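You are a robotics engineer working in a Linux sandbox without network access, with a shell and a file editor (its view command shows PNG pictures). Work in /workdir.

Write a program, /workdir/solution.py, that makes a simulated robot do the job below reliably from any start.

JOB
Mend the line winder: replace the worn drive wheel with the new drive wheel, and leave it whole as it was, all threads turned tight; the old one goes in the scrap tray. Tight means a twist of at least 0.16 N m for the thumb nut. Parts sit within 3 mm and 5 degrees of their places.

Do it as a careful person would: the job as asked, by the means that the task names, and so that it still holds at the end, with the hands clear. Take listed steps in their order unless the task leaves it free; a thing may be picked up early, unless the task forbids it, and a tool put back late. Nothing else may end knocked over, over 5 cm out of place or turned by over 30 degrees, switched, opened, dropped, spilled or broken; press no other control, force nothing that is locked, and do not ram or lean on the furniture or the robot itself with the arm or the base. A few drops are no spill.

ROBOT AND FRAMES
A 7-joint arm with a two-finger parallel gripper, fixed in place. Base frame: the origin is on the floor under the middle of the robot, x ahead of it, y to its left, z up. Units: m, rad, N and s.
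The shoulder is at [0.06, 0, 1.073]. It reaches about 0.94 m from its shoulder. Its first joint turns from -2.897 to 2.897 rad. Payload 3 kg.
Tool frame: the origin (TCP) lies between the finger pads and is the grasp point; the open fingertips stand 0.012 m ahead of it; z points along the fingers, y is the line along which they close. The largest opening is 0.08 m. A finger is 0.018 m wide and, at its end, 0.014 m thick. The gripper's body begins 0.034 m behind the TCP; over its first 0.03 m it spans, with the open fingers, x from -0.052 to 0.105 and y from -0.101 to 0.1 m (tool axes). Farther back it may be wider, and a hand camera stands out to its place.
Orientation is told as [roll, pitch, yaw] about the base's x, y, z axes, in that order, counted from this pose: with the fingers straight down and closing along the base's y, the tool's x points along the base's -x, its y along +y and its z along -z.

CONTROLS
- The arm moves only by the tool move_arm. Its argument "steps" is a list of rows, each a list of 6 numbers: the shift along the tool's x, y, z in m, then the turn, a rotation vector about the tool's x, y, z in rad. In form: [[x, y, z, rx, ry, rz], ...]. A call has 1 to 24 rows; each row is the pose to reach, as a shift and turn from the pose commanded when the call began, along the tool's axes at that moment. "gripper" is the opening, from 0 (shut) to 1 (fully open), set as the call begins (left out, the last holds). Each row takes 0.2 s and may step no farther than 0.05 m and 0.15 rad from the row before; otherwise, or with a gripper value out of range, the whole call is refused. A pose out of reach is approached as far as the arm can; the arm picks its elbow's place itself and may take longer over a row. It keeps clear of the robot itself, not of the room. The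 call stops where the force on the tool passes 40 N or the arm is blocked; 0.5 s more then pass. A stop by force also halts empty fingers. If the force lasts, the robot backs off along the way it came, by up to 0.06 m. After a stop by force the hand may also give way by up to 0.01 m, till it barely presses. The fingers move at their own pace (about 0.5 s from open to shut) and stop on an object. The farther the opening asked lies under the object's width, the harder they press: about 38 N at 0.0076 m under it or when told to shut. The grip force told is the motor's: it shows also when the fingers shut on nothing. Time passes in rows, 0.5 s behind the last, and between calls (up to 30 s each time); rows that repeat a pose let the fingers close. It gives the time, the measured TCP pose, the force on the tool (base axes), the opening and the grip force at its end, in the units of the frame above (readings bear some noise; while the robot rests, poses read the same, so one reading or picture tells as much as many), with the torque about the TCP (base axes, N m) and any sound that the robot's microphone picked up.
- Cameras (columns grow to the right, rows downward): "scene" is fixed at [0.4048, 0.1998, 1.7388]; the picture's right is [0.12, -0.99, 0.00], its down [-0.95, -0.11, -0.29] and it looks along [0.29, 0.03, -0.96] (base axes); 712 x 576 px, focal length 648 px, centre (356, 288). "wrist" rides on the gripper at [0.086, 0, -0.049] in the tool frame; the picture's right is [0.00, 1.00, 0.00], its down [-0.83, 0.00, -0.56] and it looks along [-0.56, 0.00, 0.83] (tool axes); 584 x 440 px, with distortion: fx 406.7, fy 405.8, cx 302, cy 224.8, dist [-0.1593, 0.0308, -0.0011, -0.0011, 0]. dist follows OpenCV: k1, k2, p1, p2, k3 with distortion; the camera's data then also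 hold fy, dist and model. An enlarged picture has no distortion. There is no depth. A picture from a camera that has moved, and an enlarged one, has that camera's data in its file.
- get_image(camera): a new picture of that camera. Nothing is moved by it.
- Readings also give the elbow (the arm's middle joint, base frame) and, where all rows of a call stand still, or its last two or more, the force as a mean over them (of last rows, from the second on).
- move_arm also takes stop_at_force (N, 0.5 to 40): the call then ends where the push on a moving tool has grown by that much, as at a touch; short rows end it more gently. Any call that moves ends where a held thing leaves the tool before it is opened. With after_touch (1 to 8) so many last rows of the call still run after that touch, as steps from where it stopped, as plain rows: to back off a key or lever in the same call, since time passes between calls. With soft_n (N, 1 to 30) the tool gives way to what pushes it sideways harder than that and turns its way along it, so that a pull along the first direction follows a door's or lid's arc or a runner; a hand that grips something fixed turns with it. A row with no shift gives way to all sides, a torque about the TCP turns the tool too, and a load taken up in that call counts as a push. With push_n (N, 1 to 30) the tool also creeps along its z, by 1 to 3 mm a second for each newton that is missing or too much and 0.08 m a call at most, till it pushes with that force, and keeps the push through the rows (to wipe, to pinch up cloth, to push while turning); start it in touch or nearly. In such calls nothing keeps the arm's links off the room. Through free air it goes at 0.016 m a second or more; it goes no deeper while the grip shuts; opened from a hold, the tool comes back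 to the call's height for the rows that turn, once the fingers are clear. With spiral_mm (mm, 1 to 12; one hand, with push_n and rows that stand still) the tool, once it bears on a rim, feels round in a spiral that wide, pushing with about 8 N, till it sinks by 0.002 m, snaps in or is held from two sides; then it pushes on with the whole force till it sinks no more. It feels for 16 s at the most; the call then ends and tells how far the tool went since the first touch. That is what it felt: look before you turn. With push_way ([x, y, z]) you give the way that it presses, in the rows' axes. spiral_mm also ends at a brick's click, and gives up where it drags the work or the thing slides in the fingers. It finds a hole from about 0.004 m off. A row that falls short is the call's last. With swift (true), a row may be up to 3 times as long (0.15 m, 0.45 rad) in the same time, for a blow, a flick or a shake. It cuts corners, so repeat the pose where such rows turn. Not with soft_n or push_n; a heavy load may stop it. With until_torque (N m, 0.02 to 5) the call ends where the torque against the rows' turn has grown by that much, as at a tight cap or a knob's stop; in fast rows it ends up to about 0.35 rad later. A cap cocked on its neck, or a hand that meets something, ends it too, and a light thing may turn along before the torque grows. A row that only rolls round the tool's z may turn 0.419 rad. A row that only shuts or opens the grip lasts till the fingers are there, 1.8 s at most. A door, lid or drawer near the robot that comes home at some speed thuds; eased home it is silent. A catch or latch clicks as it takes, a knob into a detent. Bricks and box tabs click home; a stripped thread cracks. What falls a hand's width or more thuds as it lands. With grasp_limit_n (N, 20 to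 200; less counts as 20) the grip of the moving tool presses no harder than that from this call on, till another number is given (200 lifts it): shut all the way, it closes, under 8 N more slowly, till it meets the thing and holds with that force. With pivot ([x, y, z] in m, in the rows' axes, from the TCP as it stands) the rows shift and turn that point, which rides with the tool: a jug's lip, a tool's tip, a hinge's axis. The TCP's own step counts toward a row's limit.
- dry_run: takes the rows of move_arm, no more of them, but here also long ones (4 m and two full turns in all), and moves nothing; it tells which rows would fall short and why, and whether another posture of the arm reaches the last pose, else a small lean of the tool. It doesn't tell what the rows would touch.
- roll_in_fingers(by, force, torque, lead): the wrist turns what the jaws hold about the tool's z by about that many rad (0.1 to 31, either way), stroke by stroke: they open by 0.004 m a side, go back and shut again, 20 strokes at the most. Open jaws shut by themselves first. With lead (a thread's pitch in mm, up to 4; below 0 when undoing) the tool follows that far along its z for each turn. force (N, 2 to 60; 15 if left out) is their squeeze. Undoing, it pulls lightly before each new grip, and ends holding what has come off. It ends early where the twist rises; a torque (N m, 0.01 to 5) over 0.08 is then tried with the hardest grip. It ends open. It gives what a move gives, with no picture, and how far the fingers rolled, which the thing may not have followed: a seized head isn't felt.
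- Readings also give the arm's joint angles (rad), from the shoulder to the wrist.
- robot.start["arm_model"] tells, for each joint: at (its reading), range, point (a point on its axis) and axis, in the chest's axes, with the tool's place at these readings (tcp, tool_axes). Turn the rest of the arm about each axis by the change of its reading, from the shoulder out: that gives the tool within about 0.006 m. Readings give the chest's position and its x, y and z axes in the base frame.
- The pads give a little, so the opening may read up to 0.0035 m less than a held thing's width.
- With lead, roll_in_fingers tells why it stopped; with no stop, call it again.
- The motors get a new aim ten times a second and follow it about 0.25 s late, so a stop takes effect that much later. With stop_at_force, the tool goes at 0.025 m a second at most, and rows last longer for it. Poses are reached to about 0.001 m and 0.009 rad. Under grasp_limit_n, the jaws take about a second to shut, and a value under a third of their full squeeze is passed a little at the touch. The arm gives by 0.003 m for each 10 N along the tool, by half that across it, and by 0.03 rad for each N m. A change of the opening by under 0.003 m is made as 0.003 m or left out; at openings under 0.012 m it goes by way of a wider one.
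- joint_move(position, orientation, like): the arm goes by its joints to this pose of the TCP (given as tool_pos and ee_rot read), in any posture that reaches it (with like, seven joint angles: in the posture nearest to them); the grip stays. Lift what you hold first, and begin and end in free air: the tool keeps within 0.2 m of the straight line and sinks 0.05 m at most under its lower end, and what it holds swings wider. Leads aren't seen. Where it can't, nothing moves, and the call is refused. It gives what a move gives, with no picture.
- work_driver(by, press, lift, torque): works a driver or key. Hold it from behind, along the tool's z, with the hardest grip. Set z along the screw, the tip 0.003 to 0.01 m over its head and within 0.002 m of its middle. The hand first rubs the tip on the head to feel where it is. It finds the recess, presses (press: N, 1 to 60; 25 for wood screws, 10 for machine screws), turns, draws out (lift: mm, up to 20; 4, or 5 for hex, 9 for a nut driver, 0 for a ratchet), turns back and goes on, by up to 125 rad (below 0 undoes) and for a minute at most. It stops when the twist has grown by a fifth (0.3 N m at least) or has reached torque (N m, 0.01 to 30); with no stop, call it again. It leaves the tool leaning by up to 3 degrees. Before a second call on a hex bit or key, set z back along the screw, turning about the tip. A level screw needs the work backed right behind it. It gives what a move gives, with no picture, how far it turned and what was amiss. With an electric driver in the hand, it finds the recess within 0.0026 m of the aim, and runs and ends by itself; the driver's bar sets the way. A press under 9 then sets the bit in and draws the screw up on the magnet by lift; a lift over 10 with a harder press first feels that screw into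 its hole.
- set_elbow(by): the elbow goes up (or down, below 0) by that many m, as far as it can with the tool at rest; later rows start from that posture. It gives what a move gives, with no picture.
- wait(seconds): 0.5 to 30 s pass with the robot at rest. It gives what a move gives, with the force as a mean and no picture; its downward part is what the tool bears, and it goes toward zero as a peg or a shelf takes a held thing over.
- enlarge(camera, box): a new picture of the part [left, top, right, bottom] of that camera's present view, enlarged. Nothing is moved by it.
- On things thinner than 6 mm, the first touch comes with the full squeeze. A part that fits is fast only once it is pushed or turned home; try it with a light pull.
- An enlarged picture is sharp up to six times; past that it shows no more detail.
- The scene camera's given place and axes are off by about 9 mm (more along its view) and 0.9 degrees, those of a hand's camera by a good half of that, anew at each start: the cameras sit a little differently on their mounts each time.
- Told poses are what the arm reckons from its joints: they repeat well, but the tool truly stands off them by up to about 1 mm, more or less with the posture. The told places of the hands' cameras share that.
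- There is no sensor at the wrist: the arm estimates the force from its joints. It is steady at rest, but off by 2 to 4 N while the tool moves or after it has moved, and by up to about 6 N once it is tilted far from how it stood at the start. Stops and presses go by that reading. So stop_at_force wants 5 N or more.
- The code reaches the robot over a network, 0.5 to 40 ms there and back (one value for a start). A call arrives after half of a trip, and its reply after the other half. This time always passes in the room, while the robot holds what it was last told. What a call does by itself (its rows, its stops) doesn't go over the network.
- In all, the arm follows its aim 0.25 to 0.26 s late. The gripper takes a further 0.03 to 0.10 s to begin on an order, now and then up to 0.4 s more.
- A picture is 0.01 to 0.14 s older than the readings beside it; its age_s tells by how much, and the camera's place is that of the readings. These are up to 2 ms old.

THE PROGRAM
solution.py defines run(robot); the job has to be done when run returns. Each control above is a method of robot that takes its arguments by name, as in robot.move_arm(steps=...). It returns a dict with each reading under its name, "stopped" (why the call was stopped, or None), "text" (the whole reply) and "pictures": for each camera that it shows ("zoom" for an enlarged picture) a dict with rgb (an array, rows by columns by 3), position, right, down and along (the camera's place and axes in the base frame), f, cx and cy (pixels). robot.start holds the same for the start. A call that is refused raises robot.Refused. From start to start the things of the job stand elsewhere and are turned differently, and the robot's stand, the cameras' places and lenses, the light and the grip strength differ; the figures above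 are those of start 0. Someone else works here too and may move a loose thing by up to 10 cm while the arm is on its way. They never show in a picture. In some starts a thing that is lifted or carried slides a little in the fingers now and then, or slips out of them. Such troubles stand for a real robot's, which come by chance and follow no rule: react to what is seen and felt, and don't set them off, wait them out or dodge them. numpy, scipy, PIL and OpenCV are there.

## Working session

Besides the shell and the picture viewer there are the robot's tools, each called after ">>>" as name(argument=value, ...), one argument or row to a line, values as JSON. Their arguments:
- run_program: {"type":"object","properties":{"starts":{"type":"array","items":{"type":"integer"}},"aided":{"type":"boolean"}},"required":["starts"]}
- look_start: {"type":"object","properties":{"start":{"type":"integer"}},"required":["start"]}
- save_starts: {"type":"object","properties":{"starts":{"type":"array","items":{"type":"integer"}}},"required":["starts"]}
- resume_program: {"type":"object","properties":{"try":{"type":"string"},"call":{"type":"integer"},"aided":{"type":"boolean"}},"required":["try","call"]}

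Start 0 reads:
time_s: 0.0
tool_pos: [0.3991, 0.0952, 1.1301]
ee_rot: [0.0, 0.0, 0.0]
contact_force: [0.0, 0.0, 0.0]
ft_torque: [0.0, 0.0, 0.0]
grip_width: 0.0801
grasp_force: 0.0
joint angles: [0.239, -0.654, 0.03, 2.531, 0.019, 1.265, 0.257]
elbow: [-0.0639, -0.0281, 1.3741]
chest position: [0.0001, -0.0001, 1.073]
chest axes: [[1.0, 0.0, 0.0], [0.0, 1.0, 0.0], [0.0, 0.0, 1.0]]
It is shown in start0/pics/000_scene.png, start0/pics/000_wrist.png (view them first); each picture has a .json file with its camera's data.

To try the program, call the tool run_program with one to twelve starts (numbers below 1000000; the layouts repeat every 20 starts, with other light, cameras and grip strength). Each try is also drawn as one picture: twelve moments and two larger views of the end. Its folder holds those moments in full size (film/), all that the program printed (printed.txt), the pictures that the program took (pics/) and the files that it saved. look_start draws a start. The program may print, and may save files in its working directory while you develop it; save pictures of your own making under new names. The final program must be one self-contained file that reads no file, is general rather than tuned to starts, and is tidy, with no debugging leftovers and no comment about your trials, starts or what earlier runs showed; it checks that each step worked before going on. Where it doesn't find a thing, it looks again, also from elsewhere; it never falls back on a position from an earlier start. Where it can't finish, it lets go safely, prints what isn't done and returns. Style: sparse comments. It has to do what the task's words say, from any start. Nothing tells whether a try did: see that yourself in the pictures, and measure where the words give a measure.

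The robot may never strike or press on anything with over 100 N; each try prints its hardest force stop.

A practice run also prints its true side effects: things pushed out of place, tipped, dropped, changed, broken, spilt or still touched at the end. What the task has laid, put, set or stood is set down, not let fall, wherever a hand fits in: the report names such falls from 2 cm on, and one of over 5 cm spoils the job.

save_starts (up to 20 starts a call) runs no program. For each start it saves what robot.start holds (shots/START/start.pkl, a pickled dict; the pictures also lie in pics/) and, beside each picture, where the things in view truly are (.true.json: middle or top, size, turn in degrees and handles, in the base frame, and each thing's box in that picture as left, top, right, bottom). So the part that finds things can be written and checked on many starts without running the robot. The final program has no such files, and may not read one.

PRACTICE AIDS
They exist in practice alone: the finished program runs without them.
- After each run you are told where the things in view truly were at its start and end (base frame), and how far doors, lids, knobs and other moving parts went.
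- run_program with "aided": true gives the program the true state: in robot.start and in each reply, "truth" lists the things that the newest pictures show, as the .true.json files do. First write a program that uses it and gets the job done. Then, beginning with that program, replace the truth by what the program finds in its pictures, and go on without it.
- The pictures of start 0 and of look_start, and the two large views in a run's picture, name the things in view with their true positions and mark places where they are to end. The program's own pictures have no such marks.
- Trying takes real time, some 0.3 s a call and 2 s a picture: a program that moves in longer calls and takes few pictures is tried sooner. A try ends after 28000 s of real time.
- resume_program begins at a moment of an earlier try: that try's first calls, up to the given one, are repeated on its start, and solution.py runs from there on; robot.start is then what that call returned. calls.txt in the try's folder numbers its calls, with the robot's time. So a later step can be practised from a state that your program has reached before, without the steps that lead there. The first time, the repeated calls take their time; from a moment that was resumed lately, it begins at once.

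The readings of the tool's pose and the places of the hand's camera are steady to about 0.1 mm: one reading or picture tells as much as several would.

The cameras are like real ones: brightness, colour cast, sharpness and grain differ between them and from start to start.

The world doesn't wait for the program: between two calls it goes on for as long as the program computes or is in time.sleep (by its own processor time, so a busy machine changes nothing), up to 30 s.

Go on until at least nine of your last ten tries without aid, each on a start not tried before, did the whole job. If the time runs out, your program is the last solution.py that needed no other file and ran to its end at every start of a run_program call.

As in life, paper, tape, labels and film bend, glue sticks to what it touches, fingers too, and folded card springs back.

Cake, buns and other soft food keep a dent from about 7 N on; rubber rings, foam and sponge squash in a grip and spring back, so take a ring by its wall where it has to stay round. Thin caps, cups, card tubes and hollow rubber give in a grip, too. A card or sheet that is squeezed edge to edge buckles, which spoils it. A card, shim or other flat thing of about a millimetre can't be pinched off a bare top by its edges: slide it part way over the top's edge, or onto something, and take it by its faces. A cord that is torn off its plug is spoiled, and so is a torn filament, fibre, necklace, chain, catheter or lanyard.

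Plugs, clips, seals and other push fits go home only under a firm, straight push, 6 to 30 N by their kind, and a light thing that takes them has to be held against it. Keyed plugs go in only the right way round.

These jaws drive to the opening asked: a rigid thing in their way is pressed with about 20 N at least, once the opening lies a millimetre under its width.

```bash
cd /workdir; ls -laR . | head -50; cat start0/pics/*.json; nproc; free -g
```

```text
.:
total 16
drwxr-xr-x  4 agent agent 4096 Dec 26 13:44 .
drwxr-xr-x 22 root  root  4096 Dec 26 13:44 ..
drwxr-xr-x  2 agent agent 4096 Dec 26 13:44 pics
drwxr-xr-x  3 agent agent 4096 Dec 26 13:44 start0

./pics:
total 8
drwxr-xr-x 2 agent agent 4096 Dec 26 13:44 .
drwxr-xr-x 4 agent agent 4096 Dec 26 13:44 ..

./start0:
total 12
drwxr-xr-x 3 agent agent 4096 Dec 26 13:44 .
drwxr-xr-x 4 agent agent 4096 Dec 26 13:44 ..
drwxr-xr-x 2 agent agent 4096 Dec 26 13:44 pics

./start0/pics:
total 1052
drwxr-xr-x 2 agent agent   4096 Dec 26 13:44 .
drwxr-xr-x 3 agent agent   4096 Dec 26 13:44 ..
-rw-r--r-- 1 agent agent    197 Jan  1  1970 000_scene.json
-rw-r--r-- 1 agent agent 690024 Jan  1  1970 000_scene.png
-rw-r--r-- 1 agent agent    271 Jan  1  1970 000_wrist.json
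-rw-r--r-- 1 agent agent 364931 Jan  1  1970 000_wrist.png
{"position": [0.4048, 0.1998, 1.7388], "right": [0.1181, -0.993, 0.0], "down": [-0.9492, -0.1129, -0.2937], "along": [0.2916, 0.0347, -0.9559], "f": 647.7, "cx": 356.0, "cy": 288.0, "age_s": 0.106}{"position": [0.3125, 0.0955, 1.1797], "right": [0.0008, 1.0, 0.0026], "down": [0.8278, -0.0021, 0.561], "along": [0.561, 0.0017, -0.8278], "f": 406.7, "cx": 302.0, "cy": 224.8, "fy": 405.8, "dist": [-0.1593, 0.0308, -0.0011, -0.0011, 0], "model": "radial", "age_s": 0.1}2
               total        used        free      shared  buff/cache   available
Mem:               3           0           3           0           0           3
Swap:              0           0           0
```

View /workdir/start0/pics/000_scene.png

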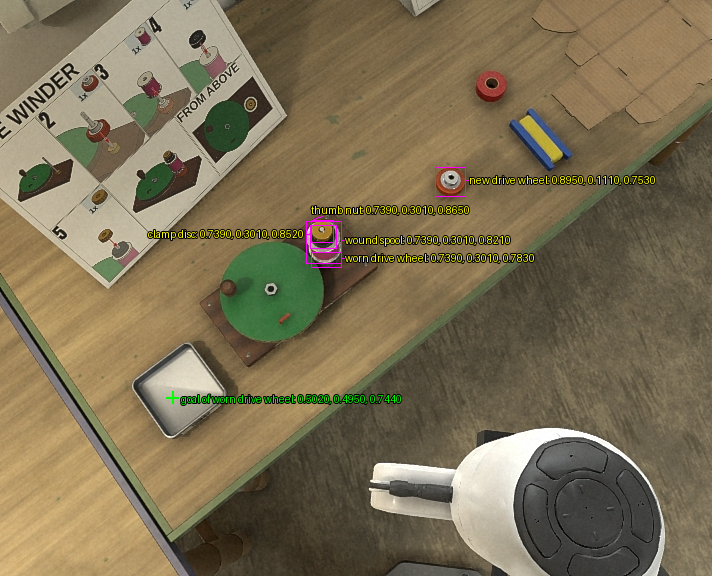

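View /workdir/start0/pics/000_wrist.png

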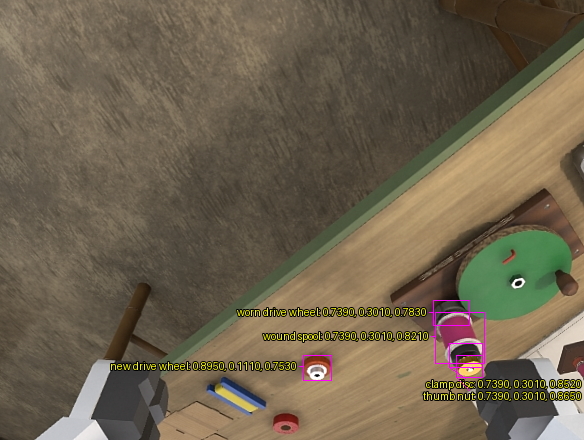

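>>> save_starts(
  starts=[0,1,2,3,4,5,6,7,8,9,10,11,12,13,14,15,16,17,18,19],
)

```text
shots/0: start.pkl, pics/000_scene.true.json, pics/000_wrist.true.json
shots/1: start.pkl, pics/000_scene.true.json, pics/000_wrist.true.json
shots/2: start.pkl, pics/000_scene.true.json, pics/000_wrist.true.json
shots/3: start.pkl, pics/000_scene.true.json, pics/000_wrist.true.json
shots/4: start.pkl, pics/000_scene.true.json, pics/000_wrist.true.json
shots/5: start.pkl, pics/000_scene.true.json, pics/000_wrist.true.json
shots/6: start.pkl, pics/000_scene.true.json, pics/000_wrist.true.json
shots/7: start.pkl, pics/000_scene.true.json, pics/000_wrist.true.json
shots/8: start.pkl, pics/000_scene.true.json, pics/000_wrist.true.json
shots/9: start.pkl, pics/000_scene.true.json, pics/000_wrist.true.json
shots/10: start.pkl, pics/000_scene.true.json, pics/000_wrist.true.json
shots/11: start.pkl, pics/000_scene.true.json, pics/000_wrist.true.json
shots/12: start.pkl, pics/000_scene.true.json, pics/000_wrist.true.json
shots/13: start.pkl, pics/000_scene.true.json, pics/000_wrist.true.json
shots/14: start.pkl, pics/000_scene.true.json, pics/000_wrist.true.json
shots/15: start.pkl, pics/000_scene.true.json, pics/000_wrist.true.json
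shots/16: start.pkl, pics/000_scene.true.json, pics/000_wrist.true.json
shots/17: start.pkl, pics/000_scene.true.json, pics/000_wrist.true.json
shots/18: start.pkl, pics/000_scene.true.json, pics/000_wrist.true.json
shots/19: start.pkl, pics/000_scene.true.json, pics/000_wrist.true.json
```

```bash
cd /workdir; ls shots/0 shots/0/pics; cat shots/0/pics/000_scene.true.json; echo; python3 -c "
import pickle
d=pickle.load(open('shots/0/start.pkl','rb'))
for k,v in d.items():
    if k=='pictures':
        for c,p in v.items(): print(c,{a:(b if a!='rgb' else b.shape) for a,b in p.items()})
    else: print(k,repr(v))
"; python3 --version; python3 -c "import cv2,scipy,numpy;print(cv2.__version__,scipy.__version__,numpy.__version__)"; pip list 2>/dev/null
```

```text
shots/0:
pics
start.pkl

shots/0/pics:
000_scene.json
000_scene.png
000_scene.true.json
000_wrist.json
000_wrist.png
000_wrist.true.json
{"time_s": 0.0, "things": [{"name": "new drive wheel", "centre": [0.895, 0.111, 0.753], "size": [0.047, 0.047, 0.026], "yaw": -135.0, "tilt": 0, "foot_top_z": [0.74, 0.766], "box": [435, 167, 465, 196]}, {"name": "wound spool", "centre": [0.739, 0.301, 0.821], "size": [0.048, 0.048, 0.05], "yaw": -45.0, "tilt": 0, "foot_top_z": [0.796, 0.846], "box": [306, 221, 341, 263]}, {"name": "clamp disc", "centre": [0.739, 0.301, 0.852], "size": [0.037, 0.037, 0.012], "yaw": -45.0, "tilt": 0, "foot_top_z": [0.846, 0.858], "box": [310, 225, 336, 248]}, {"name": "thumb nut", "centre": [0.739, 0.301, 0.865], "size": [0.029, 0.029, 0.014], "yaw": -45.0, "tilt": 0, "foot_top_z": [0.858, 0.872], "box": [311, 220, 333, 242]}, {"name": "worn drive wheel", "centre": [0.739, 0.301, 0.783], "size": [0.047, 0.047, 0.026], "yaw": -45.0, "tilt": 0, "foot_top_z": [0.77, 0.796], "box": [311, 252, 341, 267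]}, {"name": "scrap", "top": [0.502, 0.495, 0.744], "size": [0.104, 0.104], "yaw": -45.0}]}
stopped None
text 'time_s: 0.0\ntool_pos: [0.3991, 0.0952, 1.1301]\nee_rot: [0.0, 0.0, 0.0]\ncontact_force: [0.0, 0.0, 0.0]\nft_torque: [0.0, 0.0, 0.0]\ngrip_width: 0.0801\ngrasp_force: 0.0\njoint angles: [0.239, -0.654, 0.03, 2.531, 0.019, 1.265, 0.257]\nelbow: [-0.0639, -0.0281, 1.3741]\nchest position: [0.0001, -0.0001, 1.073]\nchest axes: [[1.0, 0.0, 0.0], [0.0, 1.0, 0.0], [0.0, 0.0, 1.0]]'
time_s 0.0
tool_pos [0.3991, 0.0952, 1.1301]
ee_rot [0.0, 0.0, 0.0]
contact_force [0.0, 0.0, 0.0]
ft_torque [0.0, 0.0, 0.0]
grip_width 0.0801
grasp_force 0.0
joint angles [0.239, -0.654, 0.03, 2.531, 0.019, 1.265, 0.257]
elbow [-0.0639, -0.0281, 1.3741]
chest position [0.0001, -0.0001, 1.073]
chest axes [[1.0, 0.0, 0.0], [0.0, 1.0, 0.0], [0.0, 0.0, 1.0]]
scene {'position': array([0.4048, 0.1998, 1.7388]), 'right': array([ 0.1181, -0.993 ,  0.    ]), 'down': array([-0.9492, -0.1129, -0.2937]), 'along': array([ 0.2916,  0.0347, -0.9559]), 'f': 647.7, 'cx': 356.0, 'cy': 288.0, 'age_s': 0.106, 'rgb': (576, 712, 3)}
wrist {'position': array([0.3125, 0.0955, 1.1797]), 'right': array([8.0e-04, 1.0e+00, 2.6e-03]), 'down': array([ 0.8278, -0.0021,  0.561 ]), 'along': array([ 0.561 ,  0.0017, -0.8278]), 'f': 406.7, 'cx': 302.0, 'cy': 224.8, 'fy': 405.8, 'dist': array([-0.1593,  0.0308, -0.0011, -0.0011,  0.    ]), 'model': 'radial', 'age_s': 0.1, 'rgb': (440, 584, 3)}
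arm_model {'at': [0.23876, -0.65415, 0.0288, 2.5302, 0.0192, 1.26554, 0.25639], 'range': [[-2.86234, 2.86234], [-1.72788, 1.72788], [-2.86234, 2.86234], [0.10472, 3.03687], [-2.86234, 2.86234], [-0.57596, 3.12414], [-3.64774, 2.07694]], 'point': [[0.06, 0.0, 0.0], [0.06, 0.0, 0.0], [-0.1268, -0.0455, 0.2508], [-0.0638, -0.0277, 0.301], [0.3141, 0.0728, 0.2642], [0.3141, 0.0728, 0.2642], [0.3992, 0.0952, 0.1572]], 'axis': [[0.0, 0.0, 1.0], [-0.2364, 0.9717, 0.0], [-0.5912, -0.1438, 0.7936], [-0.2586, 0.9658, -0.0175], [0.9227, 0.2415, -0.3006], [-0.253, 0.9675, 0.0007], [-0.0003, 0.0007, -1.0]], 'slides': [False, False, False, False, False, False, False], 'tcp': [0.3992, 0.0952, 0.0572], 'tool_axes': [[-1.0, 0.0005, 0.0003], [0.0005, 1.0, 0.0007], [-0.0003, 0.0007, -1.0]]}
Python 3.13.15
4.12.0 1.16.1 2.3.5
```

```bash
cd /workdir; python3 -c "
import pickle,json,numpy as np
from PIL import Image
for s in range(20):
    d=pickle.load(open(f'shots/{s}/start.pkl','rb'))
    t=json.load(open(f'shots/{s}/pics/000_scene.true.json'))
    p=d['pictures']['scene']
    print(s,d['tool_pos'],d['ee_rot'],d['chest position'],p['position'],p['along'],p['f'],p['rgb'].shape,d['pictures']['wrist']['rgb'].shape,d['pictures']['wrist']['f'])
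    for x in t['things']: print('    ',x['name'],x.get('centre',x.get('top')),x['size'],x['yaw'],x.get('foot_top_z'))
for k in range(5):
    W=Image.new('RGB',(1424,1152))
    for i in range(4):
        W.paste(Image.open(f'shots/{k*4+i}/pics/000_scene.png'),((i%2)*712,(i//2)*576))
    W.save(f'pics/m{k}.png')
"
```

```text
0 [0.3991, 0.0952, 1.1301] [0.0, 0.0, 0.0] [0.0001, -0.0001, 1.073] [0.4048 0.1998 1.7388] [ 0.2916  0.0347 -0.9559] 647.7 (576, 712, 3) (440, 584, 3) 406.7
     new drive wheel [0.895, 0.111, 0.753] [0.047, 0.047, 0.026] -135.0 [0.74, 0.766]
     wound spool [0.739, 0.301, 0.821] [0.048, 0.048, 0.05] -45.0 [0.796, 0.846]
     clamp disc [0.739, 0.301, 0.852] [0.037, 0.037, 0.012] -45.0 [0.846, 0.858]
     thumb nut [0.739, 0.301, 0.865] [0.029, 0.029, 0.014] -45.0 [0.858, 0.872]
     worn drive wheel [0.739, 0.301, 0.783] [0.047, 0.047, 0.026] -45.0 [0.77, 0.796]
     scrap [0.502, 0.495, 0.744] [0.104, 0.104] -45.0 None
1 [0.4977, 0.0237, 1.11] [0.0, 0.0, 0.0] [-0.0001, -0.0001, 1.0732] [ 0.5346 -0.1116  1.7054] [ 0.1213  0.3275 -0.937 ] 701.3 (576, 712, 3) (440, 584, 3) 406.7
     new drive wheel [0.825, 0.054, 0.753] [0.047, 0.047, 0.026] 24.0 [0.74, 0.766]
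     wound spool [0.704, 0.265, 0.821] [0.048, 0.048, 0.05] -45.0 [0.796, 0.846]
     clamp disc [0.704, 0.265, 0.852] [0.037, 0.037, 0.012] -45.0 [0.846, 0.858]
     thumb nut [0.704, 0.265, 0.865] [0.029, 0.029, 0.014] -45.0 [0.858, 0.872]
     worn drive wheel [0.704, 0.265, 0.783] [0.047, 0.047, 0.026] -45.0 [0.77, 0.796]
     scrap [0.467, 0.46, 0.744] [0.104, 0.104] -45.0 None
2 [0.3737, 0.2294, 1.0846] [0.0, 0.0, 0.0] [-0.0001, -0.0, 1.0728] [ 0.6702 -0.4406  1.3357] [-0.0339  0.8533 -0.5203] 734.2 (576, 712, 3) (440, 584, 3) 406.7
     new drive wheel [0.876, 0.098, 0.753] [0.047, 0.047, 0.026] 3.0 [0.74, 0.766]
     wound spool [0.81, 0.23, 0.821] [0.048, 0.048, 0.05] -45.0 [0.796, 0.846]
     clamp disc [0.81, 0.23, 0.852] [0.037, 0.037, 0.012] -45.0 [0.846, 0.858]
     thumb nut [0.81, 0.23, 0.865] [0.029, 0.029, 0.014] -45.0 [0.858, 0.872]
     worn drive wheel [0.81, 0.23, 0.783] [0.047, 0.047, 0.026] -45.0 [0.77, 0.796]
     scrap [0.573, 0.424, 0.744] [0.104, 0.104] -45.0 None
     scrap tray [0.573, 0.424, 0.752] [0.11, 0.11, 0.025] -45.0 [0.74, 0.765]
3 [0.0007, 0.4012, 1.0984] [-0.002, 0.0, 0.0] [-0.0002, 0.0001, 1.073] [0.1255 0.3453 1.7615] [ 0.1016  0.3034 -0.9474] 791.3 (576, 712, 3) (440, 584, 3) 406.7
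     new drive wheel [0.477, 0.551, 0.753] [0.047, 0.047, 0.026] -114.0 [0.74, 0.766]
     wound spool [0.315, 0.583, 0.821] [0.048, 0.048, 0.05] -45.0 [0.796, 0.846]
     clamp disc [0.315, 0.583, 0.852] [0.037, 0.037, 0.012] -45.0 [0.846, 0.858]
     thumb nut [0.315, 0.583, 0.865] [0.029, 0.029, 0.014] -45.0 [0.858, 0.872]
     worn drive wheel [0.315, 0.583, 0.783] [0.047, 0.047, 0.026] -45.0 [0.77, 0.796]
     scrap [0.078, 0.778, 0.744] [0.104, 0.104] -45.0 None
4 [0.4031, 0.2988, 1.1335] [0.0, -0.001, 0.002] [-0.0002, 0.0001, 1.073] [ 0.6309 -0.1471  1.7014] [-0.0363  0.2855 -0.9577] 626.0 (576, 712, 3) (440, 584, 3) 406.7
     new drive wheel [0.739, -0.014, 0.753] [0.047, 0.047, 0.026] 135.0 [0.74, 0.766]
     wound spool [0.704, 0.124, 0.821] [0.048, 0.048, 0.05] -45.0 [0.796, 0.846]
     clamp disc [0.704, 0.124, 0.852] [0.037, 0.037, 0.012] -45.0 [0.846, 0.858]
     thumb nut [0.704, 0.124, 0.865] [0.029, 0.029, 0.014] -45.0 [0.858, 0.872]
     worn drive wheel [0.704, 0.124, 0.783] [0.047, 0.047, 0.026] -45.0 [0.77, 0.796]
     scrap [0.467, 0.318, 0.744] [0.104, 0.104] -45.0 None
     scrap tray [0.467, 0.318, 0.752] [0.11, 0.11, 0.025] -45.0 [0.74, 0.765]
5 [0.4491, 0.194, 1.1586] [0.002, 0.0, -0.002] [-0.0, 0.0, 1.0731] [0.3777 0.2991 1.7321] [ 0.189   0.0619 -0.98  ] 538.3 (576, 712, 3) (440, 584, 3) 406.7
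     new drive wheel [0.757, 0.164, 0.753] [0.047, 0.047, 0.026] -57.0 [0.74, 0.766]
     wound spool [0.668, 0.23, 0.821] [0.048, 0.048, 0.05] -45.0 [0.796, 0.846]
     clamp disc [0.668, 0.23, 0.852] [0.037, 0.037, 0.012] -45.0 [0.846, 0.858]
     thumb nut [0.668, 0.23, 0.865] [0.029, 0.029, 0.014] -45.0 [0.858, 0.872]
     worn drive wheel [0.668, 0.23, 0.783] [0.047, 0.047, 0.026] -45.0 [0.77, 0.796]
     scrap [0.431, 0.424, 0.744] [0.104, 0.104] -45.0 None
6 [0.3354, 0.2263, 1.1605] [0.0, 0.0, 0.002] [0.0, 0.0, 1.0729] [0.4585 0.2585 1.7617] [ 0.2221 -0.0758 -0.9721] 662.3 (576, 712, 3) (440, 584, 3) 406.7
     new drive wheel [0.811, -0.008, 0.753] [0.047, 0.047, 0.026] -60.0 [0.74, 0.766]
     wound spool [0.81, 0.159, 0.821] [0.048, 0.048, 0.05] -45.0 [0.796, 0.846]
     clamp disc [0.81, 0.159, 0.852] [0.037, 0.037, 0.012] -45.0 [0.846, 0.858]
     thumb nut [0.81, 0.159, 0.865] [0.029, 0.029, 0.014] -45.0 [0.858, 0.872]
     worn drive wheel [0.81, 0.159, 0.783] [0.047, 0.047, 0.026] -45.0 [0.77, 0.796]
     scrap [0.573, 0.354, 0.744] [0.104, 0.104] -45.0 None
7 [0.4274, -0.1208, 1.1272] [0.0, 0.0, 0.0] [-0.0, -0.0001, 1.073] [0.4831 0.0576 1.8235] [ 0.276   0.1148 -0.9543] 687.0 (576, 712, 3) (440, 584, 3) 406.7
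     new drive wheel [0.925, 0.076, 0.753] [0.047, 0.047, 0.026] 43.0 [0.74, 0.766]
     wound spool [0.774, 0.194, 0.821] [0.048, 0.048, 0.05] -45.0 [0.796, 0.846]
     clamp disc [0.774, 0.194, 0.852] [0.037, 0.037, 0.012] -45.0 [0.846, 0.858]
     thumb nut [0.774, 0.194, 0.865] [0.029, 0.029, 0.014] -45.0 [0.858, 0.872]
     worn drive wheel [0.774, 0.194, 0.783] [0.047, 0.047, 0.026] -45.0 [0.77, 0.796]
     scrap [0.537, 0.389, 0.744] [0.104, 0.104] -45.0 None
8 [0.2549, 0.4979, 1.148] [0.0, 0.0, 0.0] [-0.0001, 0.0, 1.073] [ 0.5559 -0.0409  1.7717] [ 0.0169  0.2882 -0.9574] 545.9 (576, 712, 3) (440, 584, 3) 406.7
     new drive wheel [0.805, 0.077, 0.753] [0.047, 0.047, 0.026] -48.0 [0.74, 0.766]
     wound spool [0.668, 0.23, 0.821] [0.048, 0.048, 0.05] -45.0 [0.796, 0.846]
     clamp disc [0.668, 0.23, 0.852] [0.037, 0.037, 0.012] -45.0 [0.846, 0.858]
     thumb nut [0.668, 0.23, 0.865] [0.029, 0.029, 0.014] -45.0 [0.858, 0.872]
     worn drive wheel [0.668, 0.23, 0.783] [0.047, 0.047, 0.026] -45.0 [0.77, 0.796]
     scrap [0.431, 0.424, 0.744] [0.104, 0.104] -45.0 None
     scrap tray [0.431, 0.424, 0.752] [0.11, 0.11, 0.025] -45.0 [0.74, 0.765]
9 [0.4498, 0.092, 1.0827] [0.0, 0.0, 0.0] [-0.0, 0.0001, 1.0729] [0.4304 0.0421 1.7749] [ 0.2141  0.1841 -0.9593] 671.0 (576, 712, 3) (440, 584, 3) 406.7
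     new drive wheel [0.706, 0.045, 0.753] [0.047, 0.047, 0.026] 13.0 [0.74, 0.766]
     wound spool [0.704, 0.194, 0.821] [0.048, 0.048, 0.05] -45.0 [0.796, 0.846]
     clamp disc [0.704, 0.194, 0.852] [0.037, 0.037, 0.012] -45.0 [0.846, 0.858]
     thumb nut [0.704, 0.194, 0.865] [0.029, 0.029, 0.014] -45.0 [0.858, 0.872]
     worn drive wheel [0.704, 0.194, 0.783] [0.047, 0.047, 0.026] -45.0 [0.77, 0.796]
     scrap [0.467, 0.389, 0.744] [0.104, 0.104] -45.0 None
     scrap tray [0.467, 0.389, 0.752] [0.11, 0.11, 0.025] -45.0 [0.74, 0.765]
10 [0.5136, 0.0744, 1.0743] [0.0, 0.0, 0.0] [0.0002, 0.0002, 1.0729] [ 0.5748 -0.1477  2.0648] [-0.0253  0.2816 -0.9592] 791.3 (576, 712, 3) (440, 584, 3) 406.7
     new drive wheel [0.806, 0.105, 0.753] [0.047, 0.047, 0.026] 119.0 [0.74, 0.766]
     wound spool [0.633, 0.194, 0.821] [0.048, 0.048, 0.05] -45.0 [0.796, 0.846]
     clamp disc [0.633, 0.194, 0.852] [0.037, 0.037, 0.012] -45.0 [0.846, 0.858]
     thumb nut [0.633, 0.194, 0.865] [0.029, 0.029, 0.014] -45.0 [0.858, 0.872]
     worn drive wheel [0.633, 0.194, 0.783] [0.047, 0.047, 0.026] -45.0 [0.77, 0.796]
     scrap [0.396, 0.389, 0.744] [0.104, 0.104] -45.0 None
11 [0.3966, 0.2795, 1.0803] [0.0, 0.0, 0.0] [-0.0001, -0.0001, 1.073] [0.4983 0.0342 1.7117] [ 0.1552  0.247  -0.9565] 764.0 (576, 712, 3) (440, 584, 3) 406.7
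     new drive wheel [0.856, 0.107, 0.753] [0.047, 0.047, 0.026] 142.0 [0.74, 0.766]
     wound spool [0.739, 0.23, 0.821] [0.048, 0.048, 0.05] -45.0 [0.796, 0.846]
     clamp disc [0.739, 0.23, 0.852] [0.037, 0.037, 0.012] -45.0 [0.846, 0.858]
     thumb nut [0.739, 0.23, 0.865] [0.029, 0.029, 0.014] -45.0 [0.858, 0.872]
     worn drive wheel [0.739, 0.23, 0.783] [0.047, 0.047, 0.026] -45.0 [0.77, 0.796]
     scrap [0.502, 0.424, 0.744] [0.104, 0.104] -45.0 None
     scrap tray [0.502, 0.424, 0.752] [0.11, 0.11, 0.025] -45.0 [0.74, 0.765]
12 [0.4954, 0.1563, 1.144] [0.0, 0.0, 0.0] [0.0, -0.0001, 1.0729] [ 0.422  -0.1527  2.0538] [ 0.1014  0.3794 -0.9197] 791.3 (576, 712, 3) (440, 584, 3) 406.7
     new drive wheel [0.687, 0.102, 0.753] [0.047, 0.047, 0.026] -167.0 [0.74, 0.766]
     wound spool [0.739, 0.23, 0.821] [0.048, 0.048, 0.05] -45.0 [0.796, 0.846]
     clamp disc [0.739, 0.23, 0.852] [0.037, 0.037, 0.012] -45.0 [0.846, 0.858]
     thumb nut [0.739, 0.23, 0.865] [0.029, 0.029, 0.014] -45.0 [0.858, 0.872]
     worn drive wheel [0.739, 0.23, 0.783] [0.047, 0.047, 0.026] -45.0 [0.77, 0.796]
     scrap [0.502, 0.424, 0.744] [0.104, 0.104] -45.0 None
13 [0.3746, -0.1652, 1.0831] [-0.001, 0.002, -0.001] [0.0, 0.0001, 1.073] [0.3386 0.19   1.7911] [ 0.28    0.0737 -0.9572] 718.8 (576, 712, 3) (440, 584, 3) 406.7
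     new drive wheel [0.858, 0.21, 0.753] [0.047, 0.047, 0.026] -130.0 [0.74, 0.766]
     wound spool [0.739, 0.23, 0.821] [0.048, 0.048, 0.05] -45.0 [0.796, 0.846]
     clamp disc [0.739, 0.23, 0.852] [0.037, 0.037, 0.012] -45.0 [0.846, 0.858]
     thumb nut [0.739, 0.23, 0.865] [0.029, 0.029, 0.014] -45.0 [0.858, 0.872]
     worn drive wheel [0.739, 0.23, 0.783] [0.047, 0.047, 0.026] -45.0 [0.77, 0.796]
     scrap [0.502, 0.424, 0.744] [0.104, 0.104] -45.0 None
14 [0.4466, -0.1469, 1.1044] [0.0, 0.0, 0.0] [0.0, -0.0001, 1.073] [ 0.3999 -0.0266  1.7358] [ 0.2864  0.2128 -0.9342] 729.1 (576, 712, 3) (440, 584, 3) 406.7
     new drive wheel [0.776, 0.028, 0.753] [0.047, 0.047, 0.026] 34.0 [0.74, 0.766]
     wound spool [0.704, 0.194, 0.821] [0.048, 0.048, 0.05] -45.0 [0.796, 0.846]
     clamp disc [0.704, 0.194, 0.852] [0.037, 0.037, 0.012] -45.0 [0.846, 0.858]
     thumb nut [0.704, 0.194, 0.865] [0.029, 0.029, 0.014] -45.0 [0.858, 0.872]
     worn drive wheel [0.704, 0.194, 0.783] [0.047, 0.047, 0.026] -45.0 [0.77, 0.796]
     scrap [0.467, 0.389, 0.744] [0.104, 0.104] -45.0 None
15 [0.391, -0.0956, 1.1083] [0.0, 0.0, 0.0] [-0.0001, -0.0001, 1.073] [ 0.4143 -0.0125  1.736 ] [ 0.2886  0.1409 -0.947 ] 783.9 (576, 712, 3) (440, 584, 3) 406.7
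     new drive wheel [0.751, -0.021, 0.753] [0.047, 0.047, 0.026] 119.0 [0.74, 0.766]
     wound spool [0.81, 0.088, 0.821] [0.048, 0.048, 0.05] -45.0 [0.796, 0.846]
     clamp disc [0.81, 0.088, 0.852] [0.037, 0.037, 0.012] -45.0 [0.846, 0.858]
     thumb nut [0.81, 0.088, 0.865] [0.029, 0.029, 0.014] -45.0 [0.858, 0.872]
     worn drive wheel [0.81, 0.088, 0.783] [0.047, 0.047, 0.026] -45.0 [0.77, 0.796]
     scrap [0.573, 0.283, 0.744] [0.104, 0.104] -45.0 None
16 [0.3703, 0.1508, 1.0719] [0.0, -0.002, 0.002] [0.0001, -0.0, 1.0729] [ 0.5404 -0.0184  1.773 ] [ 0.1588  0.1244 -0.9794] 749.9 (576, 712, 3) (440, 584, 3) 406.7
     new drive wheel [0.711, 0.045, 0.753] [0.047, 0.047, 0.026] -102.0 [0.74, 0.766]
     wound spool [0.845, 0.124, 0.821] [0.048, 0.048, 0.05] -45.0 [0.796, 0.846]
     clamp disc [0.845, 0.124, 0.852] [0.037, 0.037, 0.012] -45.0 [0.846, 0.858]
     thumb nut [0.845, 0.124, 0.865] [0.029, 0.029, 0.014] -45.0 [0.858, 0.872]
     worn drive wheel [0.845, 0.124, 0.783] [0.047, 0.047, 0.026] -45.0 [0.77, 0.796]
     scrap [0.608, 0.318, 0.744] [0.104, 0.104] -45.0 None
     scrap tray [0.608, 0.318, 0.752] [0.11, 0.11, 0.025] -45.0 [0.74, 0.765]
17 [0.4617, 0.1843, 1.1199] [0.0, 0.0, 0.0] [-0.0, -0.0002, 1.0729] [0.5985 0.035  1.7318] [ 0.0874  0.2543 -0.9632] 477.4 (576, 712, 3) (440, 584, 3) 406.7
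     new drive wheel [0.684, 0.12, 0.753] [0.047, 0.047, 0.026] 175.0 [0.74, 0.766]
     wound spool [0.704, 0.265, 0.821] [0.048, 0.048, 0.05] -45.0 [0.796, 0.846]
     clamp disc [0.704, 0.265, 0.852] [0.037, 0.037, 0.012] -45.0 [0.846, 0.858]
     thumb nut [0.704, 0.265, 0.865] [0.029, 0.029, 0.014] -45.0 [0.858, 0.872]
     worn drive wheel [0.704, 0.265, 0.783] [0.047, 0.047, 0.026] -45.0 [0.77, 0.796]
     scrap [0.467, 0.46, 0.744] [0.104, 0.104] -45.0 None
18 [0.4724, -0.0434, 1.1212] [0.0, 0.0, 0.0] [0.0, -0.0001, 1.0731] [-0.0509  0.4062  1.4077] [ 0.7327 -0.3351 -0.5923] 639.5 (576, 712, 3) (440, 584, 3) 406.7
     new drive wheel [0.664, -0.01, 0.753] [0.047, 0.047, 0.026] 140.0 [0.74, 0.766]
     wound spool [0.704, 0.124, 0.821] [0.048, 0.048, 0.05] -45.0 [0.796, 0.846]
     clamp disc [0.704, 0.124, 0.852] [0.037, 0.037, 0.012] -45.0 [0.846, 0.858]
     thumb nut [0.704, 0.124, 0.865] [0.029, 0.029, 0.014] -45.0 [0.858, 0.872]
     worn drive wheel [0.704, 0.124, 0.783] [0.047, 0.047, 0.026] -45.0 [0.77, 0.796]
     scrap [0.467, 0.318, 0.744] [0.104, 0.104] -45.0 None
19 [0.4391, -0.1537, 1.1578] [0.0, -0.002, 0.002] [0.0, 0.0001, 1.073] [ 0.6004 -0.0918  1.8047] [ 0.0869  0.3693 -0.9252] 791.3 (576, 712, 3) (440, 584, 3) 406.7
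     new drive wheel [0.907, 0.148, 0.753] [0.047, 0.047, 0.026] 155.0 [0.74, 0.766]
     wound spool [0.81, 0.23, 0.821] [0.048, 0.048, 0.05] -45.0 [0.796, 0.846]
     clamp disc [0.81, 0.23, 0.852] [0.037, 0.037, 0.012] -45.0 [0.846, 0.858]
     thumb nut [0.81, 0.23, 0.865] [0.029, 0.029, 0.014] -45.0 [0.858, 0.872]
     worn drive wheel [0.81, 0.23, 0.783] [0.047, 0.047, 0.026] -45.0 [0.77, 0.796]
     scrap [0.573, 0.424, 0.744] [0.104, 0.104] -45.0 None
```

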